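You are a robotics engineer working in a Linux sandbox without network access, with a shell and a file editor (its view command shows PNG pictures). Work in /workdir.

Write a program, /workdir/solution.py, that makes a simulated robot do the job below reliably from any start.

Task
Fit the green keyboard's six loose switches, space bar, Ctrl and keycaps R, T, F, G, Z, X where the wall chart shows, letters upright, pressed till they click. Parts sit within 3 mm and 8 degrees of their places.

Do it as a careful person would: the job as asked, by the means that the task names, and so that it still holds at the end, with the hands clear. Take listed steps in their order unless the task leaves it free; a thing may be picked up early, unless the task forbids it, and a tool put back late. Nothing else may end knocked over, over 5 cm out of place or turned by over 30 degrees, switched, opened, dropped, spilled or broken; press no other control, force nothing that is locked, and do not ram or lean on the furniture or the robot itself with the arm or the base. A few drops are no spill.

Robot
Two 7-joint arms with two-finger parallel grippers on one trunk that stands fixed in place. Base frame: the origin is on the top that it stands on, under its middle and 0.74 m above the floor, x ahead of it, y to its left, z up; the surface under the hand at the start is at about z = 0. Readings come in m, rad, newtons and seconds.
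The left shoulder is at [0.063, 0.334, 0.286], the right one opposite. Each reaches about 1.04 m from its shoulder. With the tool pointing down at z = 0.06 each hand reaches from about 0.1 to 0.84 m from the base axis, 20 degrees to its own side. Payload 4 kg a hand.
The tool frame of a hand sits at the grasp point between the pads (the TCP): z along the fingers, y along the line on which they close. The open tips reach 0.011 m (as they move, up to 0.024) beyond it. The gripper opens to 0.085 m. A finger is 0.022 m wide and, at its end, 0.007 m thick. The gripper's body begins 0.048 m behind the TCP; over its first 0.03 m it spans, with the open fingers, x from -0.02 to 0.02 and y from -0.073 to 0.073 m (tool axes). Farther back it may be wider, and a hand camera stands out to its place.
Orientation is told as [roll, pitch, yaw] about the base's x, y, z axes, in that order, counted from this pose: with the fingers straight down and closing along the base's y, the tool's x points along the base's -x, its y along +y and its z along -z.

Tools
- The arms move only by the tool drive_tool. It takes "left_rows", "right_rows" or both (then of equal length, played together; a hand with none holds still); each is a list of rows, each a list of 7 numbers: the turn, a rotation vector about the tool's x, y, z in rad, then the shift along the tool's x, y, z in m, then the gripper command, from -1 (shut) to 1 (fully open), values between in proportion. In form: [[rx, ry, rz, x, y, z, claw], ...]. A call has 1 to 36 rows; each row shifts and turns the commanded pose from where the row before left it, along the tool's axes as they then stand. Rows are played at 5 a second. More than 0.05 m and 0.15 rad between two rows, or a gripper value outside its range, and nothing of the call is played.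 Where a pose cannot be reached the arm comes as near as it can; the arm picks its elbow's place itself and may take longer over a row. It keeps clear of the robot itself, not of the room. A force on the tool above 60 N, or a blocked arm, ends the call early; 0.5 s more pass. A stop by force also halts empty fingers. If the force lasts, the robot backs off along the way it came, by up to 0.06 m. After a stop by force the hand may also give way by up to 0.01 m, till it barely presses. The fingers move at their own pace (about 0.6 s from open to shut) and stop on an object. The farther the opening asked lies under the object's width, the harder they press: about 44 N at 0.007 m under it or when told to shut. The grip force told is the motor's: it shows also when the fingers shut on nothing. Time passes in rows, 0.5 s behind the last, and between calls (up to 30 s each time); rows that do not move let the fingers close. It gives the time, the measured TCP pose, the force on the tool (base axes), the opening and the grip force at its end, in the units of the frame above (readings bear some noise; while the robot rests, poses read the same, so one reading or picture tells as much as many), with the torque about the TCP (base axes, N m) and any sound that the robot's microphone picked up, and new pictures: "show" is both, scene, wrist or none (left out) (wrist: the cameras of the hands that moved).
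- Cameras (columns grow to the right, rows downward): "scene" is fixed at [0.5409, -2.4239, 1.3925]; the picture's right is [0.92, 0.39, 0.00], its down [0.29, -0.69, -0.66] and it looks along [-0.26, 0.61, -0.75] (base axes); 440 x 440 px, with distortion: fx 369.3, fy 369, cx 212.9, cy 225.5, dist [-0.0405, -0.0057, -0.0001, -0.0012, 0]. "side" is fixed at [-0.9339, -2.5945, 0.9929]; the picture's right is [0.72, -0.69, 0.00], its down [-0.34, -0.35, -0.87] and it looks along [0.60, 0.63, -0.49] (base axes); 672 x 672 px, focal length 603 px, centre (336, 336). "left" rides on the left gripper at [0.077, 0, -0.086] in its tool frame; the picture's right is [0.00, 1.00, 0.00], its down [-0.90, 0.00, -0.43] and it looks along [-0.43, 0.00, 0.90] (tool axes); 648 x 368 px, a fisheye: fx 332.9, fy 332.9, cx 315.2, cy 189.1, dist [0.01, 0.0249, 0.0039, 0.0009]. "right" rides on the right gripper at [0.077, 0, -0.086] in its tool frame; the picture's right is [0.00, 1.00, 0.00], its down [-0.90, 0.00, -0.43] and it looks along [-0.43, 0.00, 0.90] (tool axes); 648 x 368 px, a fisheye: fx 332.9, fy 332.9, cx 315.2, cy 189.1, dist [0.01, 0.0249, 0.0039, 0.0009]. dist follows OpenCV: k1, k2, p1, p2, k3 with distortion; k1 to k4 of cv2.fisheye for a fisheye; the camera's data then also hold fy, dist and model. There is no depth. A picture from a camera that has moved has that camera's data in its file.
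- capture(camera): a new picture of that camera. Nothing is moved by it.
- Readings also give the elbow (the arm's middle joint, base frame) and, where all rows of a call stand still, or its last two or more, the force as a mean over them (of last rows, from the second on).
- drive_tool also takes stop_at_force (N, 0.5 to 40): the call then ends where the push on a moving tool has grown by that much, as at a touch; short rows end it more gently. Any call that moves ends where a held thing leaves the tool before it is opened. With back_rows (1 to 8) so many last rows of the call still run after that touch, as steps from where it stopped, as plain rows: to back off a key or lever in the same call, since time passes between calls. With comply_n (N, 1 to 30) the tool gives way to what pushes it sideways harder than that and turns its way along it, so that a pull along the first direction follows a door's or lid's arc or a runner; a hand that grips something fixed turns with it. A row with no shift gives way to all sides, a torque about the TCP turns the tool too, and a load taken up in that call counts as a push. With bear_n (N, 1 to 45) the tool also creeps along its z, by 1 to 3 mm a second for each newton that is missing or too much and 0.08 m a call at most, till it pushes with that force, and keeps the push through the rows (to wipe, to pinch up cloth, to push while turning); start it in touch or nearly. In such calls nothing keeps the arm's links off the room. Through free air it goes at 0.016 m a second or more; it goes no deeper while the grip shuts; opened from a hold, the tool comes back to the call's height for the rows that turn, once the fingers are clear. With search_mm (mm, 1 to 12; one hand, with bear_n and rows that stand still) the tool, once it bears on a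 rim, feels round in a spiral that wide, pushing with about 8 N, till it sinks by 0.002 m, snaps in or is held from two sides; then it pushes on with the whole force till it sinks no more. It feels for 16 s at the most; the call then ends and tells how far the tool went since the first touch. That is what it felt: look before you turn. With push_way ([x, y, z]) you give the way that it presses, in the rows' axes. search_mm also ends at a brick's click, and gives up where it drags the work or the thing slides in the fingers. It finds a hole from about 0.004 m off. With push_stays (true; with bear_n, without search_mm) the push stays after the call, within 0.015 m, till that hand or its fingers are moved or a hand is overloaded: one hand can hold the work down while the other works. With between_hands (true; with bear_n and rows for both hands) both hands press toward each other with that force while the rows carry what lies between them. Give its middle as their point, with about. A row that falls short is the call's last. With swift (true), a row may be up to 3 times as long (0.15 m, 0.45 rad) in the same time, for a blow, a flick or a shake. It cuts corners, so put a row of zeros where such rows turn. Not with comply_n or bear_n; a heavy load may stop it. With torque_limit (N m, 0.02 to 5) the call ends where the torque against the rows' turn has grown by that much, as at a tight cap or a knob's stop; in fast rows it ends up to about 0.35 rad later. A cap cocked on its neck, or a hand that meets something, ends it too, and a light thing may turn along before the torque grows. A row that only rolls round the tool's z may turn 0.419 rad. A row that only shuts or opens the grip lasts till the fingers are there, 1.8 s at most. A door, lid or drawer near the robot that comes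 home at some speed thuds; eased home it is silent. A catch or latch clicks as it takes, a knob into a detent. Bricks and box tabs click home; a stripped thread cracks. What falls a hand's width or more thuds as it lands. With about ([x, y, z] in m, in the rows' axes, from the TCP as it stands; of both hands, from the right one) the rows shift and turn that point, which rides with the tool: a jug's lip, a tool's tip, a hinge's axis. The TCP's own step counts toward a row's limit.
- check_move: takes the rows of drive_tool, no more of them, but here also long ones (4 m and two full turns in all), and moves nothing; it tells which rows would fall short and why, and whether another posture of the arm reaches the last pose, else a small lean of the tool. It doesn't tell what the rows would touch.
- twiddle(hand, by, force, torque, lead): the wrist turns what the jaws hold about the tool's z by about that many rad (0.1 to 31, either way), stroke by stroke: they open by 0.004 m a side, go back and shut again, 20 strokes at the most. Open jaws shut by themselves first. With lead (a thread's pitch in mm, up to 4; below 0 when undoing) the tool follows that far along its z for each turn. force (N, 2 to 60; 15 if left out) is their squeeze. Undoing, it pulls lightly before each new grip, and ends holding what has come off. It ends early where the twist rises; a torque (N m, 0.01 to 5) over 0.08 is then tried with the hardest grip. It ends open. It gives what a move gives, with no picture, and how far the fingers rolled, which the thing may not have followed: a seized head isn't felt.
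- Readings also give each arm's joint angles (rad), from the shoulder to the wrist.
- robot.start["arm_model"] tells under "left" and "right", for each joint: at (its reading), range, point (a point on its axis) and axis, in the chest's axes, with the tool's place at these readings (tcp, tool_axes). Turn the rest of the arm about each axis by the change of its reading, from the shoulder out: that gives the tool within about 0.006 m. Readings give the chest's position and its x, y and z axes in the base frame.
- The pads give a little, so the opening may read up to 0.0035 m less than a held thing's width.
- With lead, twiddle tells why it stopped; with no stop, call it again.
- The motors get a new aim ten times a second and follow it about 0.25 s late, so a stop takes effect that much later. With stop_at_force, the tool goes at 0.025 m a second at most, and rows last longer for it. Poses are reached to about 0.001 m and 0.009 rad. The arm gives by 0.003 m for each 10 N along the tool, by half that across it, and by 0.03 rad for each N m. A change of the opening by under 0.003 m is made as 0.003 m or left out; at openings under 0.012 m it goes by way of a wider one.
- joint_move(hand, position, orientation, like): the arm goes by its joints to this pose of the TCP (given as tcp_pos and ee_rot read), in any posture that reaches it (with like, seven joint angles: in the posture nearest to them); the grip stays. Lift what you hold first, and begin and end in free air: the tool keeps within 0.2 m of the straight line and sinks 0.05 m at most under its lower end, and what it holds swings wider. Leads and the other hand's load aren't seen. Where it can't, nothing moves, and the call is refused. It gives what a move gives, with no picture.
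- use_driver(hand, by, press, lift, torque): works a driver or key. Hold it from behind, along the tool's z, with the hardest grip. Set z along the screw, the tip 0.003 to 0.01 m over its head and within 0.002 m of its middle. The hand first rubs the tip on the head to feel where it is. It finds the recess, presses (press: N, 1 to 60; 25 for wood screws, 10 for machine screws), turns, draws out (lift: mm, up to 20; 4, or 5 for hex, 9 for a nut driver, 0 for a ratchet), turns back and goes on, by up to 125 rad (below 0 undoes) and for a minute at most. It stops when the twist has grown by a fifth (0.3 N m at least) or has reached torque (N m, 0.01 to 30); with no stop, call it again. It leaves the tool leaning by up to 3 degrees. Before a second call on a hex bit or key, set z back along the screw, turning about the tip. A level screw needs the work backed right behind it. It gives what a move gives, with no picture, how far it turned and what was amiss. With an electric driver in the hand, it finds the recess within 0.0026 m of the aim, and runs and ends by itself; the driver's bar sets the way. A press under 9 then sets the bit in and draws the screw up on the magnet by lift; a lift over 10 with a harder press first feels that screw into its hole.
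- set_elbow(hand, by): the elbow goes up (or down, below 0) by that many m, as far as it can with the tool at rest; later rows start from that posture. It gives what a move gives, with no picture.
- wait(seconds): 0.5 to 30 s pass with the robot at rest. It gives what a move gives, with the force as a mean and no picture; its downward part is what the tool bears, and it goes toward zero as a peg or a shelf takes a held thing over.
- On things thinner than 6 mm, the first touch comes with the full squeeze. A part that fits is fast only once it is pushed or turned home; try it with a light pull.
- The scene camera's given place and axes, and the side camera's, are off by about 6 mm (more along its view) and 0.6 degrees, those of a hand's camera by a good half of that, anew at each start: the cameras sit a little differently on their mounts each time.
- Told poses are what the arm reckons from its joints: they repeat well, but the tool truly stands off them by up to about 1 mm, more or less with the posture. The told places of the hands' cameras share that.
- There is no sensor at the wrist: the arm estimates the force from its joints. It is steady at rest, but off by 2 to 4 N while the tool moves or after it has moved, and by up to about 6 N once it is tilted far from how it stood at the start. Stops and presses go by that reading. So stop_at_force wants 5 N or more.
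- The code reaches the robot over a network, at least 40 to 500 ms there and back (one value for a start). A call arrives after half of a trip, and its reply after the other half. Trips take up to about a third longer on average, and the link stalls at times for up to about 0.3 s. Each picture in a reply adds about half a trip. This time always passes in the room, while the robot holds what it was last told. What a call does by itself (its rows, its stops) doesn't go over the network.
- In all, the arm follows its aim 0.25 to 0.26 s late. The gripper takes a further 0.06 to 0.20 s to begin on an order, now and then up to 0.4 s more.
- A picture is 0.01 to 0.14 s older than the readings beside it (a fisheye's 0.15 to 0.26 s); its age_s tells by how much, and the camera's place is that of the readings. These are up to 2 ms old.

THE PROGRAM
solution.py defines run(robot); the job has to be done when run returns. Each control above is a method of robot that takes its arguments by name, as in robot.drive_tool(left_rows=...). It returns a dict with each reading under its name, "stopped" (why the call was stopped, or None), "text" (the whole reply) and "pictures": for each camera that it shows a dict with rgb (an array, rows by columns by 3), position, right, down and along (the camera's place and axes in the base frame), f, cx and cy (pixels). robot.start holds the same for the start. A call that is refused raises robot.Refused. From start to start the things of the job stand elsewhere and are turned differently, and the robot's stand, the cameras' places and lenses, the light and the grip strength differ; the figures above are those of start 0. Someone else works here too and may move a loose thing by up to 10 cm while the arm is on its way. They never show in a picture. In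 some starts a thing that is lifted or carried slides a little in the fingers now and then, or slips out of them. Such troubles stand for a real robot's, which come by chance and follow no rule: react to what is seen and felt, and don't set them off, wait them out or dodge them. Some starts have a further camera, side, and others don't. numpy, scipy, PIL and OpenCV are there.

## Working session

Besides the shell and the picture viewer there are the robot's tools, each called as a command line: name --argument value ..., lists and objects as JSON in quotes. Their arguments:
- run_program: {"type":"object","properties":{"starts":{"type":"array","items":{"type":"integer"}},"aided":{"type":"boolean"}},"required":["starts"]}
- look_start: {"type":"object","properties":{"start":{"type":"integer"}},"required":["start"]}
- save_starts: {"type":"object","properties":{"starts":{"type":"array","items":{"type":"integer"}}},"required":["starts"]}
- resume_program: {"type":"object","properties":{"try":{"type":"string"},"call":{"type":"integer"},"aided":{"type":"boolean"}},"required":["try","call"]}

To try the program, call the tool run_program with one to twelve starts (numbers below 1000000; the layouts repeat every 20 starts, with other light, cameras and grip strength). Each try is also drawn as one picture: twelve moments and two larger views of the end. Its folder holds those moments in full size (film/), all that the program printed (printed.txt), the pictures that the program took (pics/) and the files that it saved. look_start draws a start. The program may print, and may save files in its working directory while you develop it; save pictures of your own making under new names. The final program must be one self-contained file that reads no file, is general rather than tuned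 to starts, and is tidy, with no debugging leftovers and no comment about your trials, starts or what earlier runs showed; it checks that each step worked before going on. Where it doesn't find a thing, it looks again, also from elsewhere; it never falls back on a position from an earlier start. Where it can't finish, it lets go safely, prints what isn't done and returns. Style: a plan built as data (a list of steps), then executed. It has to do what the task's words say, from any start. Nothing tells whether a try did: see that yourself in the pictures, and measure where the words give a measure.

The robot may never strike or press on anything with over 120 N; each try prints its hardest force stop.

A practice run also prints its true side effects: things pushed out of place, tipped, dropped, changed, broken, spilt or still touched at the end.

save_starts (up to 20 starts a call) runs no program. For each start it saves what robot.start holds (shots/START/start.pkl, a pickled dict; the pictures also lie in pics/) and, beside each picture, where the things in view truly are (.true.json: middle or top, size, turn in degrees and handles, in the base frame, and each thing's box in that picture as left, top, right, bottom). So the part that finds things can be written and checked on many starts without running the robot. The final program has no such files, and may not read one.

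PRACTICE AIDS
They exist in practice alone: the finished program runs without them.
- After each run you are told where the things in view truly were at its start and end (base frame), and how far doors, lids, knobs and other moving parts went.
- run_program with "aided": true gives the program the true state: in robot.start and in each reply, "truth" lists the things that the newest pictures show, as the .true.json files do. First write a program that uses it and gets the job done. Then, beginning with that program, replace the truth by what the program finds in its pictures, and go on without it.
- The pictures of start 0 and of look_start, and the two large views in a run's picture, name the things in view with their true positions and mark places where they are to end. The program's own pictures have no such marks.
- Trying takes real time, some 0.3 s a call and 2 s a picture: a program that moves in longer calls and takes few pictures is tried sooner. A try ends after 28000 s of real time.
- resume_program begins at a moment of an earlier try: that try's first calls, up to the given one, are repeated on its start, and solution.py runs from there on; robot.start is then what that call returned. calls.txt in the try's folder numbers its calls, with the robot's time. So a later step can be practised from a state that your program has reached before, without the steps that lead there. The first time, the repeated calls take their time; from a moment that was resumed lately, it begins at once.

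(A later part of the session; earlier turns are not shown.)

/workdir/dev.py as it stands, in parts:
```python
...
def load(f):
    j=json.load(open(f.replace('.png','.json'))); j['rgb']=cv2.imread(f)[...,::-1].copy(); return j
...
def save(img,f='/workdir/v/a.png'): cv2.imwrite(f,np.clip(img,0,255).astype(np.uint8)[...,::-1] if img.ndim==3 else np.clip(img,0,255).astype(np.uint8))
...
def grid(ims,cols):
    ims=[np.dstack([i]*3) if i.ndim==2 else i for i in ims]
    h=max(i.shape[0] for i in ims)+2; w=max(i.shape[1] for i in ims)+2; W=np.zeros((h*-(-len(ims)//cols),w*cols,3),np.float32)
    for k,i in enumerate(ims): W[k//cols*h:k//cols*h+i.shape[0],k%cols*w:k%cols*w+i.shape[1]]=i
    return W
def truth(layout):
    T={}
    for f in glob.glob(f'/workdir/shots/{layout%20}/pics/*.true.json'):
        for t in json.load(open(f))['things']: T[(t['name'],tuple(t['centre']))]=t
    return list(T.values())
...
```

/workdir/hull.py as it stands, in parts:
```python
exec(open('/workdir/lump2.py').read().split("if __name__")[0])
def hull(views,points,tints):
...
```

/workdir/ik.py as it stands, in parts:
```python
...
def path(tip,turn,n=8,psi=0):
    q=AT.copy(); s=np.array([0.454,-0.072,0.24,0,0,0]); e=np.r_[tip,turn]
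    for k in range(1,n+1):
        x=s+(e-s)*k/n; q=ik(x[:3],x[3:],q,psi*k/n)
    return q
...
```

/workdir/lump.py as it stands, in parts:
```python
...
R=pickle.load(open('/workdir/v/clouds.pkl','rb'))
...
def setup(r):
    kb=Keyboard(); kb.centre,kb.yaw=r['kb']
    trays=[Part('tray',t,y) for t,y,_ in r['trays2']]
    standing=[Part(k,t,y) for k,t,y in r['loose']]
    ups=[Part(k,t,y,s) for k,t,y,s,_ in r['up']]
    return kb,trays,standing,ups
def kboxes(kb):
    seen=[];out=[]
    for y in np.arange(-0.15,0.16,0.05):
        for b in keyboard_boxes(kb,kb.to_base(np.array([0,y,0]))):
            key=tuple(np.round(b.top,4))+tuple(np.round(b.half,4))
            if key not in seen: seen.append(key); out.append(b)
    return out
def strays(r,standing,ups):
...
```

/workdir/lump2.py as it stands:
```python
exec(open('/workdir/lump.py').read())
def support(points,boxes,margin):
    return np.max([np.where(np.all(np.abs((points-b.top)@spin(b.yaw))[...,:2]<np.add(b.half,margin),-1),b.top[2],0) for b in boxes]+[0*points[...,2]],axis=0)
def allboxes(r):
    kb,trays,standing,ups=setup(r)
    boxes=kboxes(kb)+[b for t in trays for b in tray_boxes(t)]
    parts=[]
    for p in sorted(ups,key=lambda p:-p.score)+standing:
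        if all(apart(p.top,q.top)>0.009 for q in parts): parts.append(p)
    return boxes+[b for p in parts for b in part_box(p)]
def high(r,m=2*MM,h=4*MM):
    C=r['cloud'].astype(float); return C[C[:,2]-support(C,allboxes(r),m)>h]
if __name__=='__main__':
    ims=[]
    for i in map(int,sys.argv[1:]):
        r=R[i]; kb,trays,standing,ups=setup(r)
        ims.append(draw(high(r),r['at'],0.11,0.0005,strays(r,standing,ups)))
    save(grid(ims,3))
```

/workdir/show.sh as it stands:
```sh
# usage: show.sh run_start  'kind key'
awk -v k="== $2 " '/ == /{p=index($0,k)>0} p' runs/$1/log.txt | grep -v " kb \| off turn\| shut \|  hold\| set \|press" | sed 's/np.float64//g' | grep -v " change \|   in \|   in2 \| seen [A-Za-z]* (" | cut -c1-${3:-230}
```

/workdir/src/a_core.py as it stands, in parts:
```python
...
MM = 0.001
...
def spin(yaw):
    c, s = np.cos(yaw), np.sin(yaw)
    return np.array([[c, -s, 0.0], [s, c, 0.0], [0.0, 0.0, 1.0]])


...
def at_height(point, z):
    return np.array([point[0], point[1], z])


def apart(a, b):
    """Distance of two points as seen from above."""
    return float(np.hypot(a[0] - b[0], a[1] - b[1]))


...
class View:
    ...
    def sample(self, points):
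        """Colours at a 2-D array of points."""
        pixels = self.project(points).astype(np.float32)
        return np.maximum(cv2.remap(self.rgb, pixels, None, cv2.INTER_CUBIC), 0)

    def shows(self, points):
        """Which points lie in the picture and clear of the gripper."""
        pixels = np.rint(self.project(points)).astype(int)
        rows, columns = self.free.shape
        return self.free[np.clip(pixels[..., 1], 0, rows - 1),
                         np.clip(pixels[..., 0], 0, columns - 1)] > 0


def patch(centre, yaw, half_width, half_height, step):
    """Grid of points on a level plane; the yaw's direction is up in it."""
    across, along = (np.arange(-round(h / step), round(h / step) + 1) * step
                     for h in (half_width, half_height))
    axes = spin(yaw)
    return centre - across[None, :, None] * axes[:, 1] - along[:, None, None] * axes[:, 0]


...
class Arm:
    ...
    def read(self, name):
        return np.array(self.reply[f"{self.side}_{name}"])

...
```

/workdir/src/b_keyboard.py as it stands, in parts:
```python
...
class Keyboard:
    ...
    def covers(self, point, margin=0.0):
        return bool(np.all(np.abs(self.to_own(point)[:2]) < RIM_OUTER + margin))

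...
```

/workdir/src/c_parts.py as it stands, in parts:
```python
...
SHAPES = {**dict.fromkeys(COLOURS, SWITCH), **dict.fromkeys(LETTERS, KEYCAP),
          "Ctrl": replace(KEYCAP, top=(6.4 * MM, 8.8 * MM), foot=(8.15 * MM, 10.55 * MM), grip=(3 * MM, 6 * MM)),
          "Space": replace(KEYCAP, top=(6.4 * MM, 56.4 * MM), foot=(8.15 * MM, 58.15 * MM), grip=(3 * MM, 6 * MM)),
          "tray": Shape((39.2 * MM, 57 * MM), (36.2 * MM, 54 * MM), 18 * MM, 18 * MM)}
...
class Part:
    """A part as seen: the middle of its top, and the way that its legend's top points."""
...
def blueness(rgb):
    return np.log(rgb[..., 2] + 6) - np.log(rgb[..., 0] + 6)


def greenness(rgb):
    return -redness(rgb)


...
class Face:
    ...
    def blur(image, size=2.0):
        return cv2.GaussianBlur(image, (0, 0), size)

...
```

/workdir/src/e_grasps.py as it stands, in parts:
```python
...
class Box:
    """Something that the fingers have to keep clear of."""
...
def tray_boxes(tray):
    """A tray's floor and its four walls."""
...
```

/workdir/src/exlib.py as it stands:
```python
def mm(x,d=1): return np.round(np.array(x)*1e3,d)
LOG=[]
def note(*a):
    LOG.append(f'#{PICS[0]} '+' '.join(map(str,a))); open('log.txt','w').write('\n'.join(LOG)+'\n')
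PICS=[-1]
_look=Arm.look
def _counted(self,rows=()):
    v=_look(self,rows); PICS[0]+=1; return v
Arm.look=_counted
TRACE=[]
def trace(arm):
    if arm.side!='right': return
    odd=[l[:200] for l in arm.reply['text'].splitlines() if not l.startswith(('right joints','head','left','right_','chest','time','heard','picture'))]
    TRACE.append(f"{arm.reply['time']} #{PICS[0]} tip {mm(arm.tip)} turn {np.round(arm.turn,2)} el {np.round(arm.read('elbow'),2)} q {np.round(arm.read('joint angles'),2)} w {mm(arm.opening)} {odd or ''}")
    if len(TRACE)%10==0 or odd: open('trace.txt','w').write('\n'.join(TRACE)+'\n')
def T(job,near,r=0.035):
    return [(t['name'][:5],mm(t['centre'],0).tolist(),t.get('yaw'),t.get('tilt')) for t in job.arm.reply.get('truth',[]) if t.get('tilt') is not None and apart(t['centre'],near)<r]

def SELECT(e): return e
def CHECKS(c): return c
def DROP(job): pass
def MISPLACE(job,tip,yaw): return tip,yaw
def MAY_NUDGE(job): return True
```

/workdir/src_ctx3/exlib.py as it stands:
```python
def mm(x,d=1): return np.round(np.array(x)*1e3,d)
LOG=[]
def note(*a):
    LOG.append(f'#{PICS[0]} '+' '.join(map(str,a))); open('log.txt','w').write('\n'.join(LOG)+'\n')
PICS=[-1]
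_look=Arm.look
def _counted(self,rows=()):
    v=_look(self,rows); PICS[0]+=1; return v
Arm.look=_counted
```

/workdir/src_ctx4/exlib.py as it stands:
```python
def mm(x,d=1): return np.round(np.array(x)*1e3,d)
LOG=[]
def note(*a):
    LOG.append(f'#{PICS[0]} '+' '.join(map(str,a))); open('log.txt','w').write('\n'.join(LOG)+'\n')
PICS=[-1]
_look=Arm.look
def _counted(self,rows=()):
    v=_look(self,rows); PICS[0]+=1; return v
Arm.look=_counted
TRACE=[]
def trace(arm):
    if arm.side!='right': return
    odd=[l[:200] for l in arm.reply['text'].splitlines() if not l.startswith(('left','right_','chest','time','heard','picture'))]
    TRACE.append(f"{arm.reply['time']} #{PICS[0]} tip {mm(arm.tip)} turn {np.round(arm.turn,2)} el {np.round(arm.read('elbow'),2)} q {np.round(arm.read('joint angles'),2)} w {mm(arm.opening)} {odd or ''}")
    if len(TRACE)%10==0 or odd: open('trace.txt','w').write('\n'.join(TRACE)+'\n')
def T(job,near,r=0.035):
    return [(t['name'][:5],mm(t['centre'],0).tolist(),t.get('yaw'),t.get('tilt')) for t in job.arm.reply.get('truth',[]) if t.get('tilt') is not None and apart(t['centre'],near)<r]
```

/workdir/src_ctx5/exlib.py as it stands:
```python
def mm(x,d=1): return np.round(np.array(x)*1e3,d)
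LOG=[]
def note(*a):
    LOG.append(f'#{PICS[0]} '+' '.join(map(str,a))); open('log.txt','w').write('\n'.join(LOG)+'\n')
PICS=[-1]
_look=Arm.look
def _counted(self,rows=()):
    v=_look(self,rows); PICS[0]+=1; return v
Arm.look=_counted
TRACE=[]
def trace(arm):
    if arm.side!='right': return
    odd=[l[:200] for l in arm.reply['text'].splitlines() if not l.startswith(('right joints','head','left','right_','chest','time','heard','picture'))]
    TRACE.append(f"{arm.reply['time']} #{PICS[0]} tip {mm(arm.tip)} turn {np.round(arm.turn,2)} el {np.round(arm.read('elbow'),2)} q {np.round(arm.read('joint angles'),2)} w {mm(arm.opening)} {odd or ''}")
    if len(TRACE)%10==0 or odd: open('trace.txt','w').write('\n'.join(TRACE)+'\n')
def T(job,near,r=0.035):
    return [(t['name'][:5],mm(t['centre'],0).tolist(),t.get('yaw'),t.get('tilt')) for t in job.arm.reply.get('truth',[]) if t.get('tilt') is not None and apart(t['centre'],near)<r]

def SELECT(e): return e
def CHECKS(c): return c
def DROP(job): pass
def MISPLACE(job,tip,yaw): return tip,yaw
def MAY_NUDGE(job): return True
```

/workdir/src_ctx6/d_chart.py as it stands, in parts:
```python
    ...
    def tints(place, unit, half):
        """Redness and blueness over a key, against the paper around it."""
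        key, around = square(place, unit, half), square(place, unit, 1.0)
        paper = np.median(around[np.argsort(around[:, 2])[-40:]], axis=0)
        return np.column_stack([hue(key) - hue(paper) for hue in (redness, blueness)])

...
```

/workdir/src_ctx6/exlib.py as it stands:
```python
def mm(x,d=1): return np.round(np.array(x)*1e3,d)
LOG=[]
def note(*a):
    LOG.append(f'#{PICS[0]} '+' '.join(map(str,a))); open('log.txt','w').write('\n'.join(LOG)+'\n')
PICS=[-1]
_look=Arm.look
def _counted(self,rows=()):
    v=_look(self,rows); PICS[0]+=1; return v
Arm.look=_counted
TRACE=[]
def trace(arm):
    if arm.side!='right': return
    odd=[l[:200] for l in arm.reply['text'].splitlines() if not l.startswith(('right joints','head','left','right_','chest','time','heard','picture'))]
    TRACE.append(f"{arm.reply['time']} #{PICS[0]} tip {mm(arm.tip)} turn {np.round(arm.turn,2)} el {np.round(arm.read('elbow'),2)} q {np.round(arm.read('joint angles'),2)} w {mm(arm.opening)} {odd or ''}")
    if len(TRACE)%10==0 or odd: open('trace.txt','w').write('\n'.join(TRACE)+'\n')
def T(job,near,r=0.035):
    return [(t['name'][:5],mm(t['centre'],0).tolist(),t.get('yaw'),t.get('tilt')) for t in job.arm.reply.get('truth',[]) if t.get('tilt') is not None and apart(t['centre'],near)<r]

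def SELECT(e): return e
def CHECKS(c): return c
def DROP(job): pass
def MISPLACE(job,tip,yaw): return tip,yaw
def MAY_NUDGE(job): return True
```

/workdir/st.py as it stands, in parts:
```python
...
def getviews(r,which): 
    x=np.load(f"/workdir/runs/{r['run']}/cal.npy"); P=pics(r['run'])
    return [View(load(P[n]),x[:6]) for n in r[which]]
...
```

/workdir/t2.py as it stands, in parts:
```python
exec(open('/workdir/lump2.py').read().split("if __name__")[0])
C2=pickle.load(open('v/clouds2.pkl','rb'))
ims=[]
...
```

View /workdir/v/a.png

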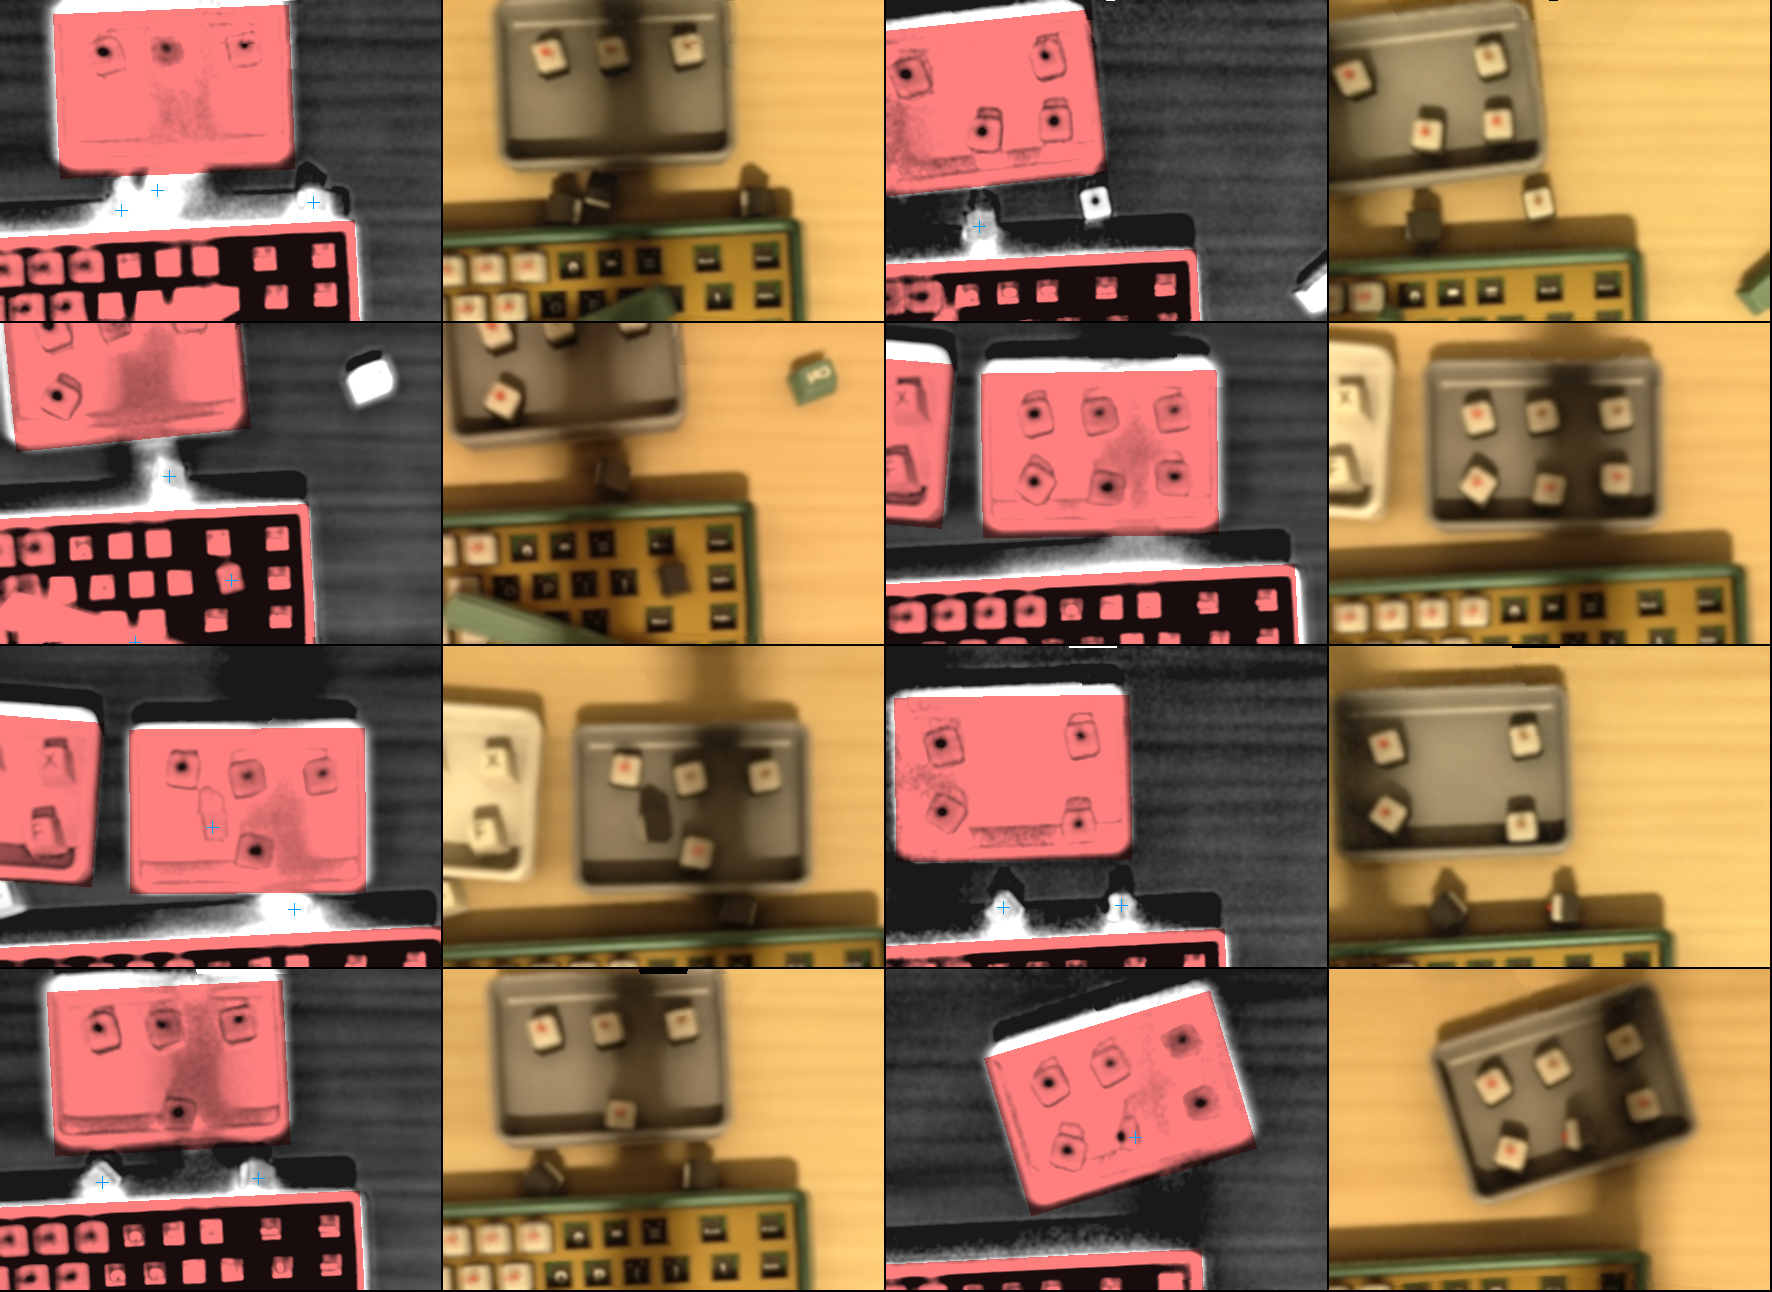

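```bash
cd /workdir && grep -h -B3 -A3 "left the jaws" runs/02[4-7]_*/log.txt | grep -v " kb \|off turn\| change " | cut -c1-200 | sed 's/np.float64//g' | head -90; grep -c "left the jaws" runs/02[4-7]_*/log.txt | grep -v ":0"
```

```text
(no output)
```

```bash
cd /workdir && grep "TROUBLE" runs/02[1-5]_*/log.txt | cut -c1-150 | sed 's/runs.//; s/.log.txt//' | grep -v "fingers' way" | head -70
```

```text
021_start60:TROUBLE the switch does not sink into the socket of 0
021_start60:TROUBLE the red is not seen in the jaws
021_start60:TROUBLE the switch does not sink into the socket of Back
021_start60:TROUBLE the switch does not sink into the socket of Home
021_start60:TROUBLE the brown is not felt where it was seen
021_start60:TROUBLE the Space is not felt where it was seen
021_start60:TROUBLE the R is not felt where it was seen
021_start60:TROUBLE the G is not seen in the jaws
021_start60:TROUBLE the X is not seen in the jaws
021_start74:TROUBLE the jaws did not close on the part
021_start74:TROUBLE the right arm stopped: stopped in row 7 (right hand): the held thing left the tool; the commanded pose is now the mea
021_start74:TROUBLE the G is not seen in the jaws
021_start74:TROUBLE the right arm stopped: stopped in row 3 (right hand): the held thing left the tool; the commanded pose is now the mea
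022_start60:#16 TROUBLE the switch does not sink into the socket of 0
022_start60:#20 TROUBLE the switch does not sink into the socket of -
022_start60:#23 TROUBLE the red is not seen in the jaws
022_start60:#27 TROUBLE the switch does not sink into the socket of Back
022_start60:#31 TROUBLE the switch does not sink into the socket of Home
022_start60:#35 TROUBLE the switch does not sink into the socket of O
022_start60:#45 TROUBLE the R is not felt where it was seen
022_start70:#26 TROUBLE the right arm stopped: stopped in row 9 (right hand): the held thing left the tool; the commanded pose is now the
022_start70:#28 TROUBLE the right arm stopped: stopped in row 7 (right hand): the held thing left the tool; the commanded pose is now the
022_start74:#19 TROUBLE the jaws did not close on the part
022_start74:#28 TROUBLE the switch does not sink into the socket of Back
022_start74:#32 TROUBLE the switch does not sink into the socket of Home
022_start74:#48 TROUBLE the R is not seen in the jaws
023_start62:#60 TROUBLE the right arm stopped: stopped in row 2 (right hand): the held thing left the tool; the commanded pose is now the
023_start62:#67 TROUBLE no loose T is to be seen
023_start63:#40 TROUBLE the jaws closed on nothing [ 211.7 -224.5   18.9]
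023_start63:#65 TROUBLE the keyboard cannot be measured [305.3  40.9 142.9]
023_start63:#82 TROUBLE the jaws closed on nothing
023_start63:#89 TROUBLE the jaws closed on nothing
024_start47:#92 TROUBLE the G does not sit on G [278.8 124.9  50. ]
024_start47:#106 TROUBLE the keyboard cannot be measured [253.1  91.8 143.9]
024_start47:#120 TROUBLE the keyboard cannot be measured [254.   90.9 144.5]
024_start47:#134 TROUBLE the keyboard cannot be measured [253.6  90.4 143.6]
024_start47:#134 TROUBLE the right arm stopped: stopped in row 11 (right hand): the held thing left the tool; the commanded pose is now t
024_start47:#150 TROUBLE the jaws closed on nothing [369.1 154.8   5.5]
024_start47:#157 TROUBLE the jaws closed on nothing [254.  228.1  24.7]
024_start70:#57 TROUBLE the right arm stopped: a pose is out of its reach [141.3 238.3  39.1]
024_start70:#62 TROUBLE the right arm stopped: a pose is out of its reach [143.6 251.1  41. ]
024_start70:#67 TROUBLE the right arm stopped: a pose is out of its reach [143.5 250.4  40.2]
024_start70:#75 TROUBLE the jaws closed on nothing [333.6 -18.7   9.2]
024_start70:#78 TROUBLE the right arm stopped: a pose is out of its reach [143.5 254.8  40.4]
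024_start70:#83 TROUBLE the right arm stopped: stopped in row 23 (right hand): the held thing left the tool; the commanded pose is now th
024_start70:#83 TROUBLE the right arm stopped: a pose is out of its reach [148.8 253.9  50. ]
024_start70:#83 TROUBLE the right arm stopped: a pose is out of its reach [150.  253.7  49.7]
024_start74:#103 TROUBLE the keyboard cannot be measured [302.6  41.2 142.6]
024_start74:#111 TROUBLE the right arm stopped: stopped in row 4 (right hand): the held thing left the tool; the commanded pose is now th
024_start81:#23 TROUBLE the red is no longer where it was [399.5 -50.3  43.9]
024_start81:#51 TROUBLE the right arm stopped: stopped in row 6 (right hand): the held thing left the tool; the commanded pose is now the
024_start81:#116 TROUBLE the keyboard cannot be measured [303.5  41.7 142.8]
024_start81:#130 TROUBLE the keyboard cannot be measured [302.9  41.8 143.1]
024_start81:#144 TROUBLE the keyboard cannot be measured [302.4  41.7 143.1]
024_start81:#152 TROUBLE the jaws closed on nothing [ 319.2 -115.2   20.2]
024_start86:#23 TROUBLE the red is not felt where it was seen [385.2 -74.5  12.4]
024_start86:#56 TROUBLE the right arm stopped: a pose is out of its reach [ 245.6 -246.6  119.2]
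024_start86:#63 TROUBLE the jaws closed on nothing [277.9 -77.8  15.2]
024_start86:#69 TROUBLE the jaws closed on nothing [ 278.2 -101.4   21.3]
024_start86:#75 TROUBLE the jaws closed on nothing [250.7 -84.2  14.6]
024_start86:#81 TROUBLE the jaws closed on nothing [258.2 -60.4  14.6]
024_start86:#87 TROUBLE the jaws closed on nothing [284.6 -40.3  14.7]
024_start86:#93 TROUBLE the jaws closed on nothing [278.6 -18.1  15. ]
024_start86:#99 TROUBLE the jaws closed on nothing [247.1  68.5  24.4]
024_start86:#113 TROUBLE the R does not sit on R [346.9 100.2  48.7]
024_start86:#121 TROUBLE the jaws closed on nothing [310.8 103.1  24.4]
024_start86:#127 TROUBLE the jaws closed on nothing [311.8 127.8  34.6]
024_start86:#133 TROUBLE the jaws closed on nothing [346.8 115.2   1.2]
024_start86:#140 TROUBLE the jaws closed on nothing [393.5  82.4  14. ]
024_start86:#156 TROUBLE the R does not come to stand upright [ 419.8 -153.3   20.6]
```

```bash
cd /workdir && for f in $(grep -l "left the tool" runs/02[4-7]_*/log.txt); do echo "--- $f"; grep -B2 -A2 "left the tool" $f | sed 's/np.float64//g; s/the right arm stopped: stopped in //; s/; the commanded.*it//' | cut -c1-170; done | head -80; grep -c TROUBLE runs/025*/log.txt
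```

```text
--- runs/024_start47/log.txt
#134 kb 0.30215424 [224.9  90.5  13.5] 0.03999999999999938
#134 TROUBLE the keyboard cannot be measured [253.6  90.4 143.6]
#134 TROUBLE row 11 (right hand): the held thing left the tool; the commanded pose is now the measured one [ 363.9 -116.3  160.2]
#135  astray [ 363.9 -116.3    9.6] None []
#136   change [286.8  79.1   8. ] 1.57 16 0
--- runs/024_start70/log.txt
#83   in [-0.4 -0.  -0. ] -2.7
#83   shut [-0.5  0.1 -0.1] 20.7 16.9
#83 TROUBLE row 23 (right hand): the held thing left the tool; the commanded pose is now the measured one [145.7 252.9  41.2]
#83 TROUBLE the right arm stopped: a pose is out of its reach [148.8 253.9  50. ]
#83 TROUBLE the right arm stopped: a pose is out of its reach [150.  253.7  49.7]
--- runs/024_start74/log.txt
#109   kb lost 0.23 [0. 0. 0.]
#111 kb 0.3034651 [274.3  40.9  13.6] 0.03999999999999938
#111 TROUBLE row 4 (right hand): the held thing left the tool; the commanded pose is now the measured one [276.2  95.5  88.7]
#112   change [288.8  -3.3  21.6] 1.57 49 0
#112   change [284.   36.1  30.8] 1.57 1176 0
--- runs/024_start81/log.txt
#51   in [0.8 0.1 0.1] 0.4
#51   shut [0.8 0.1 0.1] 13.2 16.9
#51 TROUBLE row 6 (right hand): the held thing left the tool; the commanded pose is now the measured one [308.9  -3.7  34.8]
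#52   change [349.2 -46.2   8. ] 3.14 502 0
#53   change [348.6 -46.9   8. ] 1.57 683 0
--- runs/026_start112/log.txt
#56   change [241.9 139.2  40.5] 0.0 0.42 0.18
#60  astray [241.9 139.2  28.7] None [('lette', [247.0, 148.0, 26.0], 93.0, 143)]
#62 TROUBLE row 2 (right hand): the held thing left the tool; the commanded pose is now the measured one [242.7 138.7  25.4] 
#62 == F F 0 614.2
#63  seen F ('F', 0.96)
--
#80   down [-0.4  0.7  3.4] True
#81   lump [ 332.4 -116.1    6. ] 1.57 1.5 -0.71 None [('red k', [333.0, -116.0, 8.0], 145.0, 106)]
#81 TROUBLE row 2 (right hand): the held thing left the tool; the commanded pose is now the measured one [ 332.3 -116.5    1.5] 
#81 == red 0 2 962.5
#82  astray [ 331.7 -116.    10.8] None []
--- runs/026_start113/log.txt
#104   change [ 321.6 -102.8    8. ] 0.0 0.47 0.27
#105  astray [ 322.9 -103.1    9.6] None [('contr', [322.0, -103.0, 5.0], -153.0, 180)]
#107 TROUBLE row 2 (right hand): the held thing left the tool; the commanded pose is now the measured one [ 323.1 -102.6    0.4] 
#107 == Ctrl Ctrl 3 931.3
#108  astray [292.8 -67.2  29.8] None []
--- runs/026_start117/log.txt
#41   grab [-0.1  0.2  0.2] [-130.    0.    0.] 32.0 15.6 True
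#41   down [-0.1 -0.   0.1] True
#41 TROUBLE row 2 (right hand): the held thing left the tool; the commanded pose is now the measured one [449.3 -78.5  10.3] 
#41 == red 0 3 510.8
#42  astray [451.6 -80.7  10.8] None [('red k', [446.0, -74.0, 8.0], 144.0, 141)]
--
#58   hold [-0.1  0.8 -3.3] [ 0.5 -0.3 -3.3] 0.67 -0.023
#59   hold [-0.1  0.8 -3.3] [ 0.2  1.5 -3.3] 0.44 -0.067
#59 TROUBLE row 8 (right hand): the held thing left the tool; the commanded pose is now the measured one [314.4  96.9  23. ] 
#59   down [-0.8 -0.1  1.9] True
#59 == red 0 4 936.2
--- runs/026_start119/log.txt
#25   change [245.9 151.2  31. ] 0.0 0.45 0.45
#27  astray [245.9 151.2  32.6] None [('lette', [248.0, 149.0, 26.0], -87.0, 37)]
#29 TROUBLE row 2 (right hand): the held thing left the tool; the commanded pose is now the measured one [249.5 146.2  25.4] 
#29 == R R 4 253.3
#29 TROUBLE row 7 (right hand): the held thing left the tool; the commanded pose is now the measured one [276.4 147.1  50. ] 
#29 == T T 0 255.9
#30  seen T ('T', 0.96)
--
#82   change [207.1 155.8  40.8] 0.0 0.46 0.43
#83  astray [207.1 155.8  32.6] None [('lette', [221.0, 142.0, 28.0], -88.0, 0), ('contr', [206.0, 159.0, 32.0], -98.0, 90), ('lette', [238.0, 168.0, 28.0], -87.0, 0)]
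#85 TROUBLE row 2 (right hand): the held thing left the tool; the commanded pose is now the measured one [198.4 156.3  24.2] 
#85 == Ctrl Ctrl 2 728.0
#86  astray [199.4 186.7  32.6] None []
--- runs/026_start126/log.txt
#71   hold [-0.  -0.2 -3. ] [-1.  -0.8 -3. ] 0.47 -0.021
#72   hold [-0.  -0.2 -3. ] [-0.2 -1.3 -3. ] 0.5 -0.007
#72 TROUBLE row 1 (right hand): the held thing left the tool; the commanded pose is now the measured one [317.  -23.5  25.6] 
#72 == Z Z 0 473.4
#73  seen Z ('Z', 0.94)
--- runs/026_start130/log.txt
#72   in [-0.1 -0.1  0.2] -0.1
#72   shut [ 0.2 -0.1 -1. ] 16.1 20.8
#72 TROUBLE row 20 (right hand): the held thing left the tool; the commanded pose is now the measured one [211.  226.7  42. ] 
#72 == Z Z 2 638.7
#73  astray [211.  226.7  43. ] None [('lette', [230.0, 202.0, 37.0], -70.0, 0), ('lette', [240.0, 217.0, 28.0], -90.0, 0)]
runs/025_start100/log.txt:2
runs/025_start101/log.txt:1
runs/025_start102/log.txt:0
runs/025_start103/log.txt:0
runs/025_start104/log.txt:1
runs/025_start105/log.txt:1
runs/025_start106/log.txt:1
runs/025_start107/log.txt:4
runs/025_start108/log.txt:1
runs/025_start109/log.txt:1
runs/025_start110/log.txt:0
runs/025_start111/log.txt:1
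```

```bash
cd /workdir && python - <<'E'
exec(open('dev.py').read())
from collections import defaultdict
D=defaultdict(list)
for l in range(20):
    for t in truth(l): D[t['name']].append((l,t))
for n,v in D.items():
    c=np.array([t['centre'] for _,t in v]); print(n,len({l for l,_ in v}),v[0][1].get('size'),c.min(0),c.max(0))
E
```

```text
red key switch 20 [0.016, 0.016, 0.011] [ 0.33 -0.09  0.01] [0.43 0.14 0.01]
brown key switch 20 [0.016, 0.016, 0.011] [ 0.36 -0.09  0.01] [0.44 0.11 0.01]
letter keycap 20 [0.016, 0.016, 0.01] [0.33 0.07 0.01] [0.43 0.3  0.01]
space bar 20 [0.116, 0.022, 0.01] [ 0.19 -0.32  0.01] [ 0.44 -0.07  0.01]
control keycap 20 [0.022, 0.017, 0.01] [ 0.18 -0.35  0.01] [ 0.41 -0.02  0.01]
kettle lid 17 None [0.56 0.35 0.21] [0.61 0.5  0.21]
kettle 6 [0.219, 0.156, 0.196] [0.56 0.33 0.11] [0.61 0.43 0.11]
keycap 5 [0.016, 0.016, 0.01] [ 0.47 -0.08  0.03] [0.52 0.02 0.03]
kettle switch 3 None [0.51 0.3  0.04] [0.51 0.3  0.04]
lid 4 [0.032, 0.032, 0.013] [0.66 0.2  0.21] [0.71 0.3  0.21]
mug 2 [0.116, 0.078, 0.095] [0.33 0.3  0.05] [0.38 0.35 0.05]
rechargeable battery 1 [0.014, 0.05, 0.014] [ 0.53 -0.15  0.01] [ 0.53 -0.15  0.01]
```

```bash
cd /workdir && cat > lump3.py <<'E'
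exec(open('/workdir/lump2.py').read().split("if __name__")[0])
C2=pickle.load(open('v/clouds2.pkl','rb'))
def odd_cells(views,points,tints,lim=0.22):
    shown=np.array([v.shows(points) for v in views])
    odd=np.array([(lambda c:np.maximum(blueness(c)-tints[0],greenness(c)-tints[1]))(cv2.GaussianBlur(v.sample(points),(0,0),1))>lim for v in views])
    return (shown.sum(0)>=3)&np.all(odd|~shown,0)
def marks(r,C,H,points,boxes,struct,m=2.5*MM,h=4*MM,n=2):
    mid=points[len(points)//2,points.shape[1]//2]
    C=C[(C[:,2]-support(C,boxes,m)>h)&(support(C,struct,-0.5*MM if 0 else 0)>0)]
    ij=np.rint((points[0,0,:2]-C[:,:2])/MM).astype(int); ok=np.all((ij>=0)&(ij<points.shape[:2]),1); ij,C=ij[ok],C[ok]
    cnt=np.zeros(points.shape[:2]); np.add.at(cnt,tuple(ij.T),1)
    M=cv2.dilate(np.uint8(cnt>=n),np.ones((3,3),np.uint8))
    T=cv2.morphologyEx(np.uint8(H&(support(points,boxes,2*MM)==0)),cv2.MORPH_OPEN,np.ones((5,5),np.uint8))
    return np.float32(M|T),C
def lumps(M,points,C,kind,ring=0.6):
    half=np.array(SHAPES[kind].foot)+1*MM; size=half.max()+9*MM
    g=patch(np.zeros(3),0,size,size,MM); yaws=np.radians(np.arange(0,180 if kind in('Space','Ctrl') else 90,4 if kind=='Space' else 10)); S=[]
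    for y in yaws:
        out=(np.abs(g@spin(y))[...,:2]-half).max(-1); inside=(out<0)*1.0; around=((out>2*MM)&(out<7*MM))*1.0
        S.append(cv2.filter2D(M,-1,np.float32(inside/inside.sum()-ring*around/around.sum()),borderType=cv2.BORDER_CONSTANT))
    S=np.array(S); best=cv2.GaussianBlur(S.max(0),(0,0),1.5)
    pk=(best==ndimage.maximum_filter(best,15))&(best>0.1)
    return sorted([Part(kind,p,yaws[a],float(s)) for p,a,s in zip(points[pk],S.argmax(0)[pk],best[pk])],key=lambda p:-p.score)
CACHE='/workdir/v/hulls.pkl'
def grid_of(r): return patch(at_height(r['at']+[0.03,0,0],7*MM),0,0.11,0.08,MM)
if not os.path.exists(CACHE): pickle.dump([odd_cells(getviews(r,'hi'),grid_of(r),r['tints']) for r in R],open(CACHE,'wb'))
HS=pickle.load(open(CACHE,'rb'))
def evaluate(cloud,show=False,**kw):
    hit=[];false=[];ims=[]
    for i,r in enumerate(R):
        kb,trays,standing,ups=setup(r); P=grid_of(r); struct=kboxes(kb)+[b for t in trays for b in tray_boxes(t)]
        M,C=marks(r,cloud(i),HS[i],P,allboxes(r),struct,**kw); L=lumps(M,P,C,'R'); S=strays(r,standing,ups)
        for t in S:
            d=np.array(t['centre'])-r['at']
            if 'space' in t['name'] or not(-0.032<d[0]<0.085 and abs(d[1])<0.095): continue
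            l=max((l for l in L if apart(l.top,t['centre'])<0.011),key=lambda l:l.score,default=None)
            z='kb' if kb.covers(np.array(t['centre'])) else 'tray' if support(np.array(t['centre']),struct,0)>0 else 'table'
            hit.append((z,l.score if l else 0,apart(l.top,t['centre'])*1e3 if l else np.nan,i,t['name'][:6],t['tilt']))
        def near(l,t): 
            c=np.array(t['centre']); return apart(l.top,c)<(0.065 if 'space' in t['name'] else 0.02)
        f=max((l for l in L if not any(near(l,t) for t in S)),key=lambda l:l.score,default=None)
        false.append((f.score if f else 0,i,f and mm(f.top-r['at'],0)[:2]))
    for z in('kb','tray','table'):
        h=np.array([x[1:3] for x in hit if x[0]==z]); print(z,len(h),'score pct',np.percentile(h[:,0],[5,10,25,50]),'err',np.nanpercentile(h[:,1],[50,75,90]))
    print('false',np.percentile([f[0] for f in false],[50,75,90,97]))
    if show: print([(x[0],round(x[1],2))+x[3:] for x in hit if x[1]<0.25]); print([(round(f[0],2),)+f[1:] for f in sorted(false,key=lambda f:-f[0])[:14]])
if __name__=='__main__':
    print('old'); evaluate(lambda i:R[i]['cloud'].astype(float))
    for a,b,s in ((0.68,0.08,0),(0.62,0.05,0.02),(0.7,0.1,0.02)):
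        print(a,b,s); evaluate(lambda i:(lambda C:C[(C[:,3]>a)&(C[:,3]-C[:,4]>b)&(C[:,5]>s)][:,:3])(C2[i].astype(float)),show=a==0.62)
E
time python lump3.py
```

```text
old
kb 33 score pct [0.13 0.3  0.41 0.52] err [2.04 2.86 4.32]
tray 15 score pct [0.   0.16 0.45 0.51] err [2.29 2.93 3.76]
table 51 score pct [0.28 0.32 0.53 0.7 ] err [5.2  6.72 8.16]
false [0.31 0.38 0.45 0.6 ]
0.68 0.08 0
kb 33 score pct [0.16 0.29 0.47 0.56] err [1.52 2.38 3.39]
tray 15 score pct [0.11 0.23 0.49 0.54] err [2.87 3.57 4.46]
table 51 score pct [0.28 0.32 0.53 0.7 ] err [5.35 6.67 8.45]
false [0.31 0.41 0.5  0.61]
0.62 0.05 0.02
kb 33 score pct [0.16 0.34 0.47 0.58] err [1.42 2.09 2.73]
tray 15 score pct [0.29 0.36 0.46 0.54] err [3.03 3.87 6.27]
table 51 score pct [0.28 0.32 0.53 0.7 ] err [5.35 6.72 8.45]
false [0.37 0.44 0.53 0.61]
[('kb', 0, 36, 'letter', 0), ('tray', 0.19, 50, 'red ke', 106), ('kb', 0, 55, 'contro', 162), ('table', 0, 58, 'red ke', 163), ('table', 0, 86, 'brown ', 78), ('table', 0.25, 87, 'letter', 0)]
[(0.76, 70, array([ 99., -56.])), (0.64, 41, array([66.,  4.])), (0.62, 85, array([ 77., -17.])), (0.61, 66, array([ 85., -49.])), (0.59, 12, array([ 99., -54.])), (0.58, 86, array([36., -8.])), (0.58, 65, array([104., 100.])), (0.57, 32, array([75., 77.])), (0.53, 56, array([ 20., -17.])), (0.53, 2, array([77., 74.])), (0.51, 5, array([ 70., -71.])), (0.5, 21, array([ 47., -36.])), (0.5, 7, array([ 71., -38.])), (0.49, 71, array([74., 59.]))]
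0.7 0.1 0.02
kb 33 score pct [0.15 0.28 0.46 0.54] err [1.55 2.43 3.39]
tray 15 score pct [0.11 0.22 0.43 0.53] err [2.65 3.77 4.31]
table 51 score pct [0.28 0.32 0.53 0.7 ] err [5.35 6.67 8.45]
false [0.29 0.39 0.5  0.6 ]
real	2m27.717s
user	2m25.262s
sys	0m2.552s
```

```bash
cd /workdir && cat > t3.py <<'E'
exec(open('/workdir/lump3.py').read().split("if __name__=='__main__':\n    print('old')")[0])
ims=[]
for i in map(int,sys.argv[1:]):
    r=R[i]; kb,trays,standing,ups=setup(r); P=grid_of(r); struct=kboxes(kb)+[b for t in trays for b in tray_boxes(t)]
    C=C2[i].astype(float); C=C[(C[:,3]>0.62)&(C[:,3]-C[:,4]>0.05)&(C[:,5]>0.02)][:,:3]
    M,C=marks(r,C,HS[i],P,allboxes(r),struct); L=lumps(M,P,C,'R')
    mid=P[80,110]; v=getviews(r,'hi')[0]; im=gam(v.sample(patch(at_height(mid,0.013),0,0.11,0.08,0.0005)),0.6)
    big=cv2.resize(M,im.shape[1::-1],interpolation=0)>0; im[big]=0.5*im[big]+[0,0,127]
    px=lambda p:(int((mid[1]-p[1]+0.11)/0.0005),int((mid[0]-p[0]+0.08)/0.0005))
    for t in strays(r,standing,ups): cv2.drawMarker(im,px(t['centre']),(0,255,0),0,12,1)
    for l in L:
        if l.score>0.3: cv2.circle(im,px(l.top),18,(255,0,0),1); cv2.putText(im,f'{l.score:.2f}',px(l.top),0,0.45,(255,255,255))
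    cv2.putText(im,str(i),(3,14),0,0.5,(255,255,0)); ims.append(im)
save(grid(ims,3))
E
python t3.py 70 41 85 66 86 56 2 5 21 36 58 55
```

```text
(no output)
```

View /workdir/v/a.png

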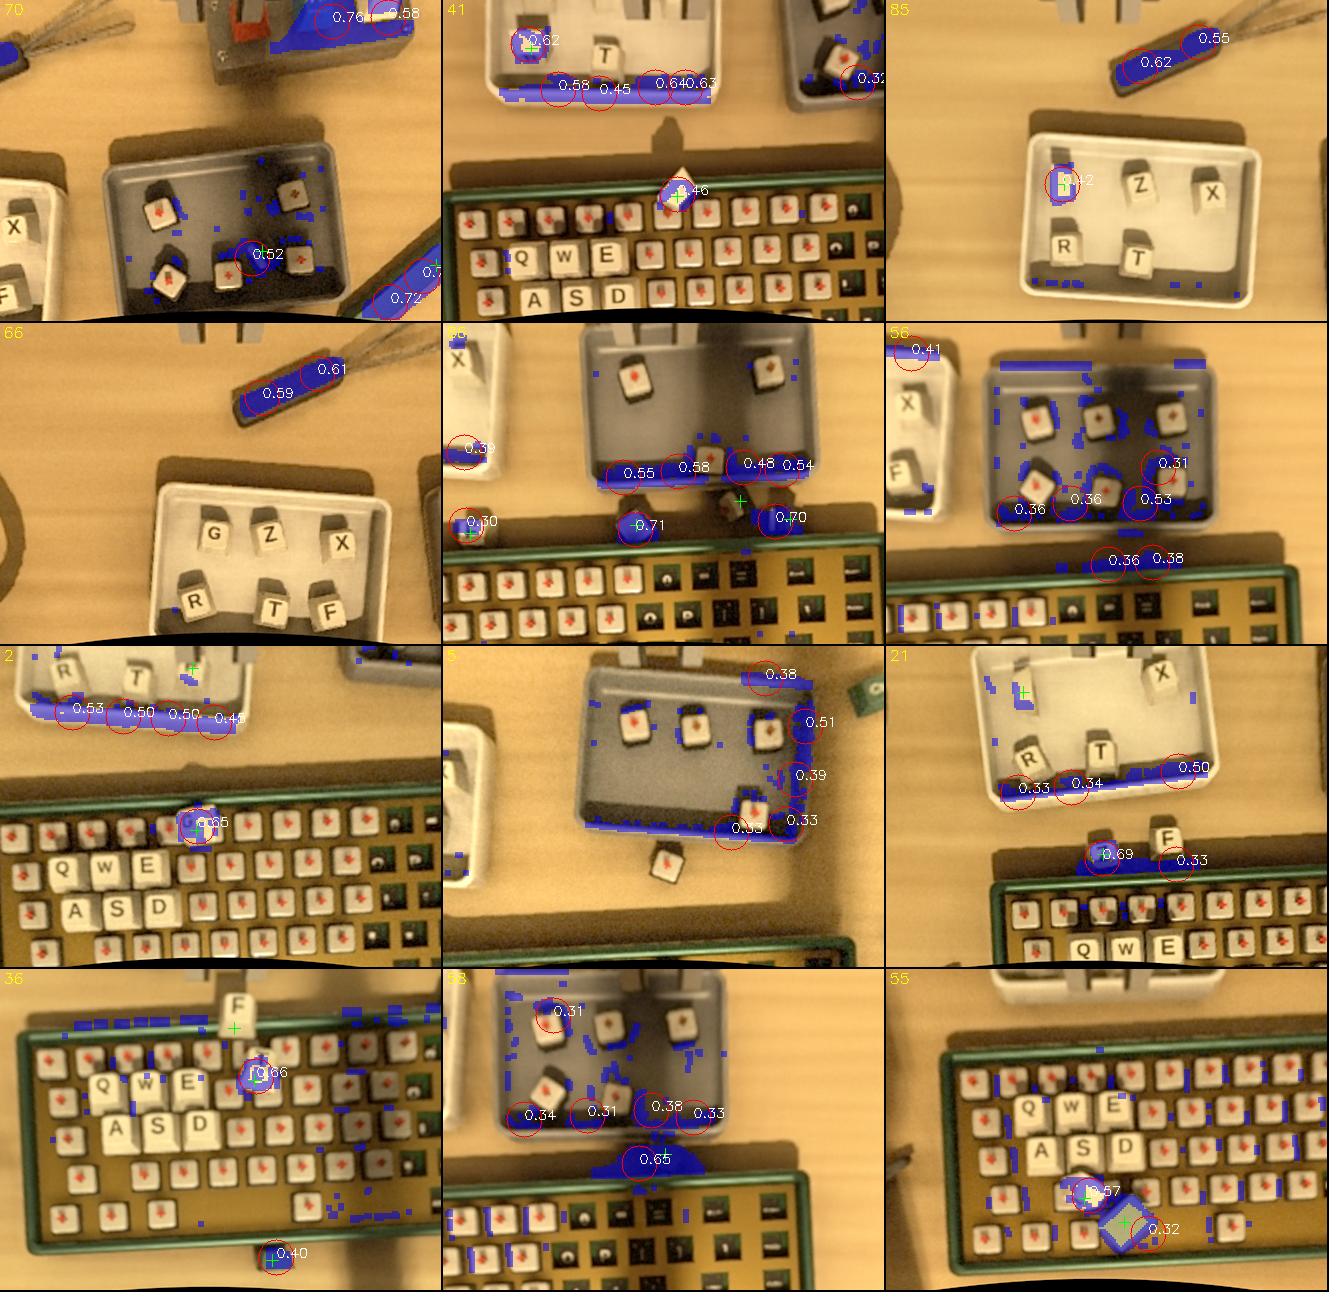

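```bash
cd /workdir && cat > lump4.py <<'E'
exec(open('/workdir/lump3.py').read().split("def evaluate")[0])
F='/workdir/v/marks.pkl'
def mk(i):
    r=R[i]; kb,trays,standing,ups=setup(r); P=grid_of(r); struct=kboxes(kb)+[b for t in trays for b in tray_boxes(t)]
    C=C2[i].astype(float); C=C[(C[:,3]>0.64)&(C[:,3]-C[:,4]>0.06)&(C[:,5]>0.02)][:,:3]
    return [marks(r,C,HS[i],P,allboxes(r),struct,m=m,n=n) for m,n in((2.5*MM,2),(3.5*MM,2),(3*MM,3))],support(P,struct,0)
if not os.path.exists(F):
    from multiprocessing import Pool
    with Pool(2) as p: pickle.dump(p.map(mk,range(len(R))),open(F,'wb'))
MK=pickle.load(open(F,'rb'))
def lumps2(M,points,pen,dist=19,w=17):
    inside=cv2.GaussianBlur(cv2.blur(M,(w,w),borderType=cv2.BORDER_CONSTANT),(0,0),1.5)
    d=np.hypot(*np.mgrid[-dist-1:dist+2,-dist-1:dist+2]); around=cv2.dilate(inside,np.uint8(np.abs(d-dist)<0.7))
    pk=(inside==ndimage.maximum_filter(inside,15))&(inside>0.12)
    return sorted([Part('R',p,0,float(s)) for p,s in zip(points[pk],(inside-pen*around)[pk])],key=lambda p:-p.score)
def evaluate(k,f,show=False):
    hit=[];false=[];win=[]
    for i,r in enumerate(R):
        kb,trays,standing,ups=setup(r); P=grid_of(r); L=f(MK[i][0][k][0],P); S=strays(r,standing,ups)
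        def near(l,t): return apart(l.top,t['centre'])<(0.065 if 'space' in t['name'] else 0.02)
        fl=max((l for l in L if not any(near(l,t) for t in S)),key=lambda l:l.score,default=None); fs=fl.score if fl else 0
        false.append((fs,i,fl and mm(fl.top-r['at'],0)[:2].tolist()))
        for t in S:
            c=np.array(t['centre']); d=c-r['at']
            if 'space' in t['name'] or not(-0.032<d[0]<0.085 and abs(d[1])<0.095) or any(u is not t and near(Part('',c,0),u) or u is not t and apart(c,u['centre'])<0.03 for u in S): continue
            l=max((l for l in L if apart(l.top,c)<0.011),key=lambda l:l.score,default=None)
            z='kb' if kb.covers(c) else 'tray' if any(Box(q.top,q.yaw,SHAPES['tray'].top).covers(c) for q in trays) else 'table'
            hit.append((z,l.score if l else 0,apart(l.top,c)*1e3 if l else np.nan,i,t['name'][:6],t['tilt'])); win.append(hit[-1][1]>fs)
    print(' '.join(f"{z} {sum(x[0]==z for x in hit)} {np.percentile([x[1] for x in hit if x[0]==z],[5,15,50])}" for z in('kb','tray','table')),'false',np.percentile([f[0] for f in false],[50,75,90,97]),'win',np.mean(win).round(2))
    if show: print([(x[0],round(x[1],2))+x[3:] for x in hit if x[1]<0.22]); print([(round(f[0],2),)+f[1:] for f in sorted(false,key=lambda f:-f[0])[:10]])
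if __name__=='__main__':
    for k in range(3):
        for pen in (0.5,0.8,1.0): print(k,pen,end=' '); evaluate(k,lambda M,P:lumps2(M,P,pen),k==1 and pen==0.8)
E
time python lump4.py
```

```text
0 0.5 kb 22 [0.34 0.44 0.56] tray 14 [0.01 0.32 0.44] table 34 [0.33 0.36 0.68] false [0.26 0.32 0.38 0.46] win 0.91
0 0.8 kb 22 [0.28 0.39 0.53] tray 14 [-0.03  0.24  0.35] table 34 [0.29 0.35 0.6 ] false [0.18 0.23 0.31 0.42] win 0.93
0 1.0 kb 22 [0.21 0.32 0.52] tray 14 [-0.06  0.15  0.29] table 34 [0.23 0.3  0.56] false [0.13 0.21 0.3  0.38] win 0.9
1 0.5 kb 22 [0.34 0.44 0.56] tray 14 [0.03 0.33 0.47] table 34 [0.35 0.38 0.68] false [0.22 0.29 0.38 0.46] win 0.93
1 0.8 kb 22 [0.23 0.4  0.53] tray 14 [-0.02  0.27  0.38] table 34 [0.32 0.36 0.62] false [0.17 0.22 0.31 0.42] win 0.96
[('tray', -0.05, 50, 'red ke', 106), ('kb', 0.12, 51, 'contro', 160), ('tray', 0, 52, 'red ke', 106)]
[(0.49, 65, [104.0, 101.0]), (0.45, 37, [81.0, -2.0]), (0.45, 15, [105.0, 67.0]), (0.4, 70, [99.0, -53.0]), (0.34, 56, [20.0, -16.0]), (0.34, 54, [21.0, -51.0]), (0.34, 79, [-43.0, 101.0]), (0.32, 24, [99.0, -49.0]), (0.32, 63, [7.0, -14.0]), (0.3, 45, [100.0, 54.0])]
1 1.0 kb 22 [0.16 0.37 0.51] tray 14 [-0.04  0.24  0.34] table 34 [0.27 0.3  0.59] false [0.14 0.19 0.29 0.37] win 0.9
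2 0.5 kb 22 [0.27 0.42 0.51] tray 14 [0.01 0.28 0.44] table 34 [0.35 0.39 0.68] false [0.19 0.26 0.37 0.46] win 0.93
2 0.8 kb 22 [0.16 0.41 0.48] tray 14 [-0.02  0.26  0.37] table 34 [0.34 0.36 0.63] false [0.14 0.21 0.29 0.42] win 0.96
2 1.0 kb 22 [0.09 0.37 0.46] tray 14 [-0.04  0.25  0.34] table 34 [0.26 0.32 0.6 ] false [0.12 0.18 0.27 0.37] win 0.93
real	1m2.545s
user	1m56.307s
sys	0m1.430s
```

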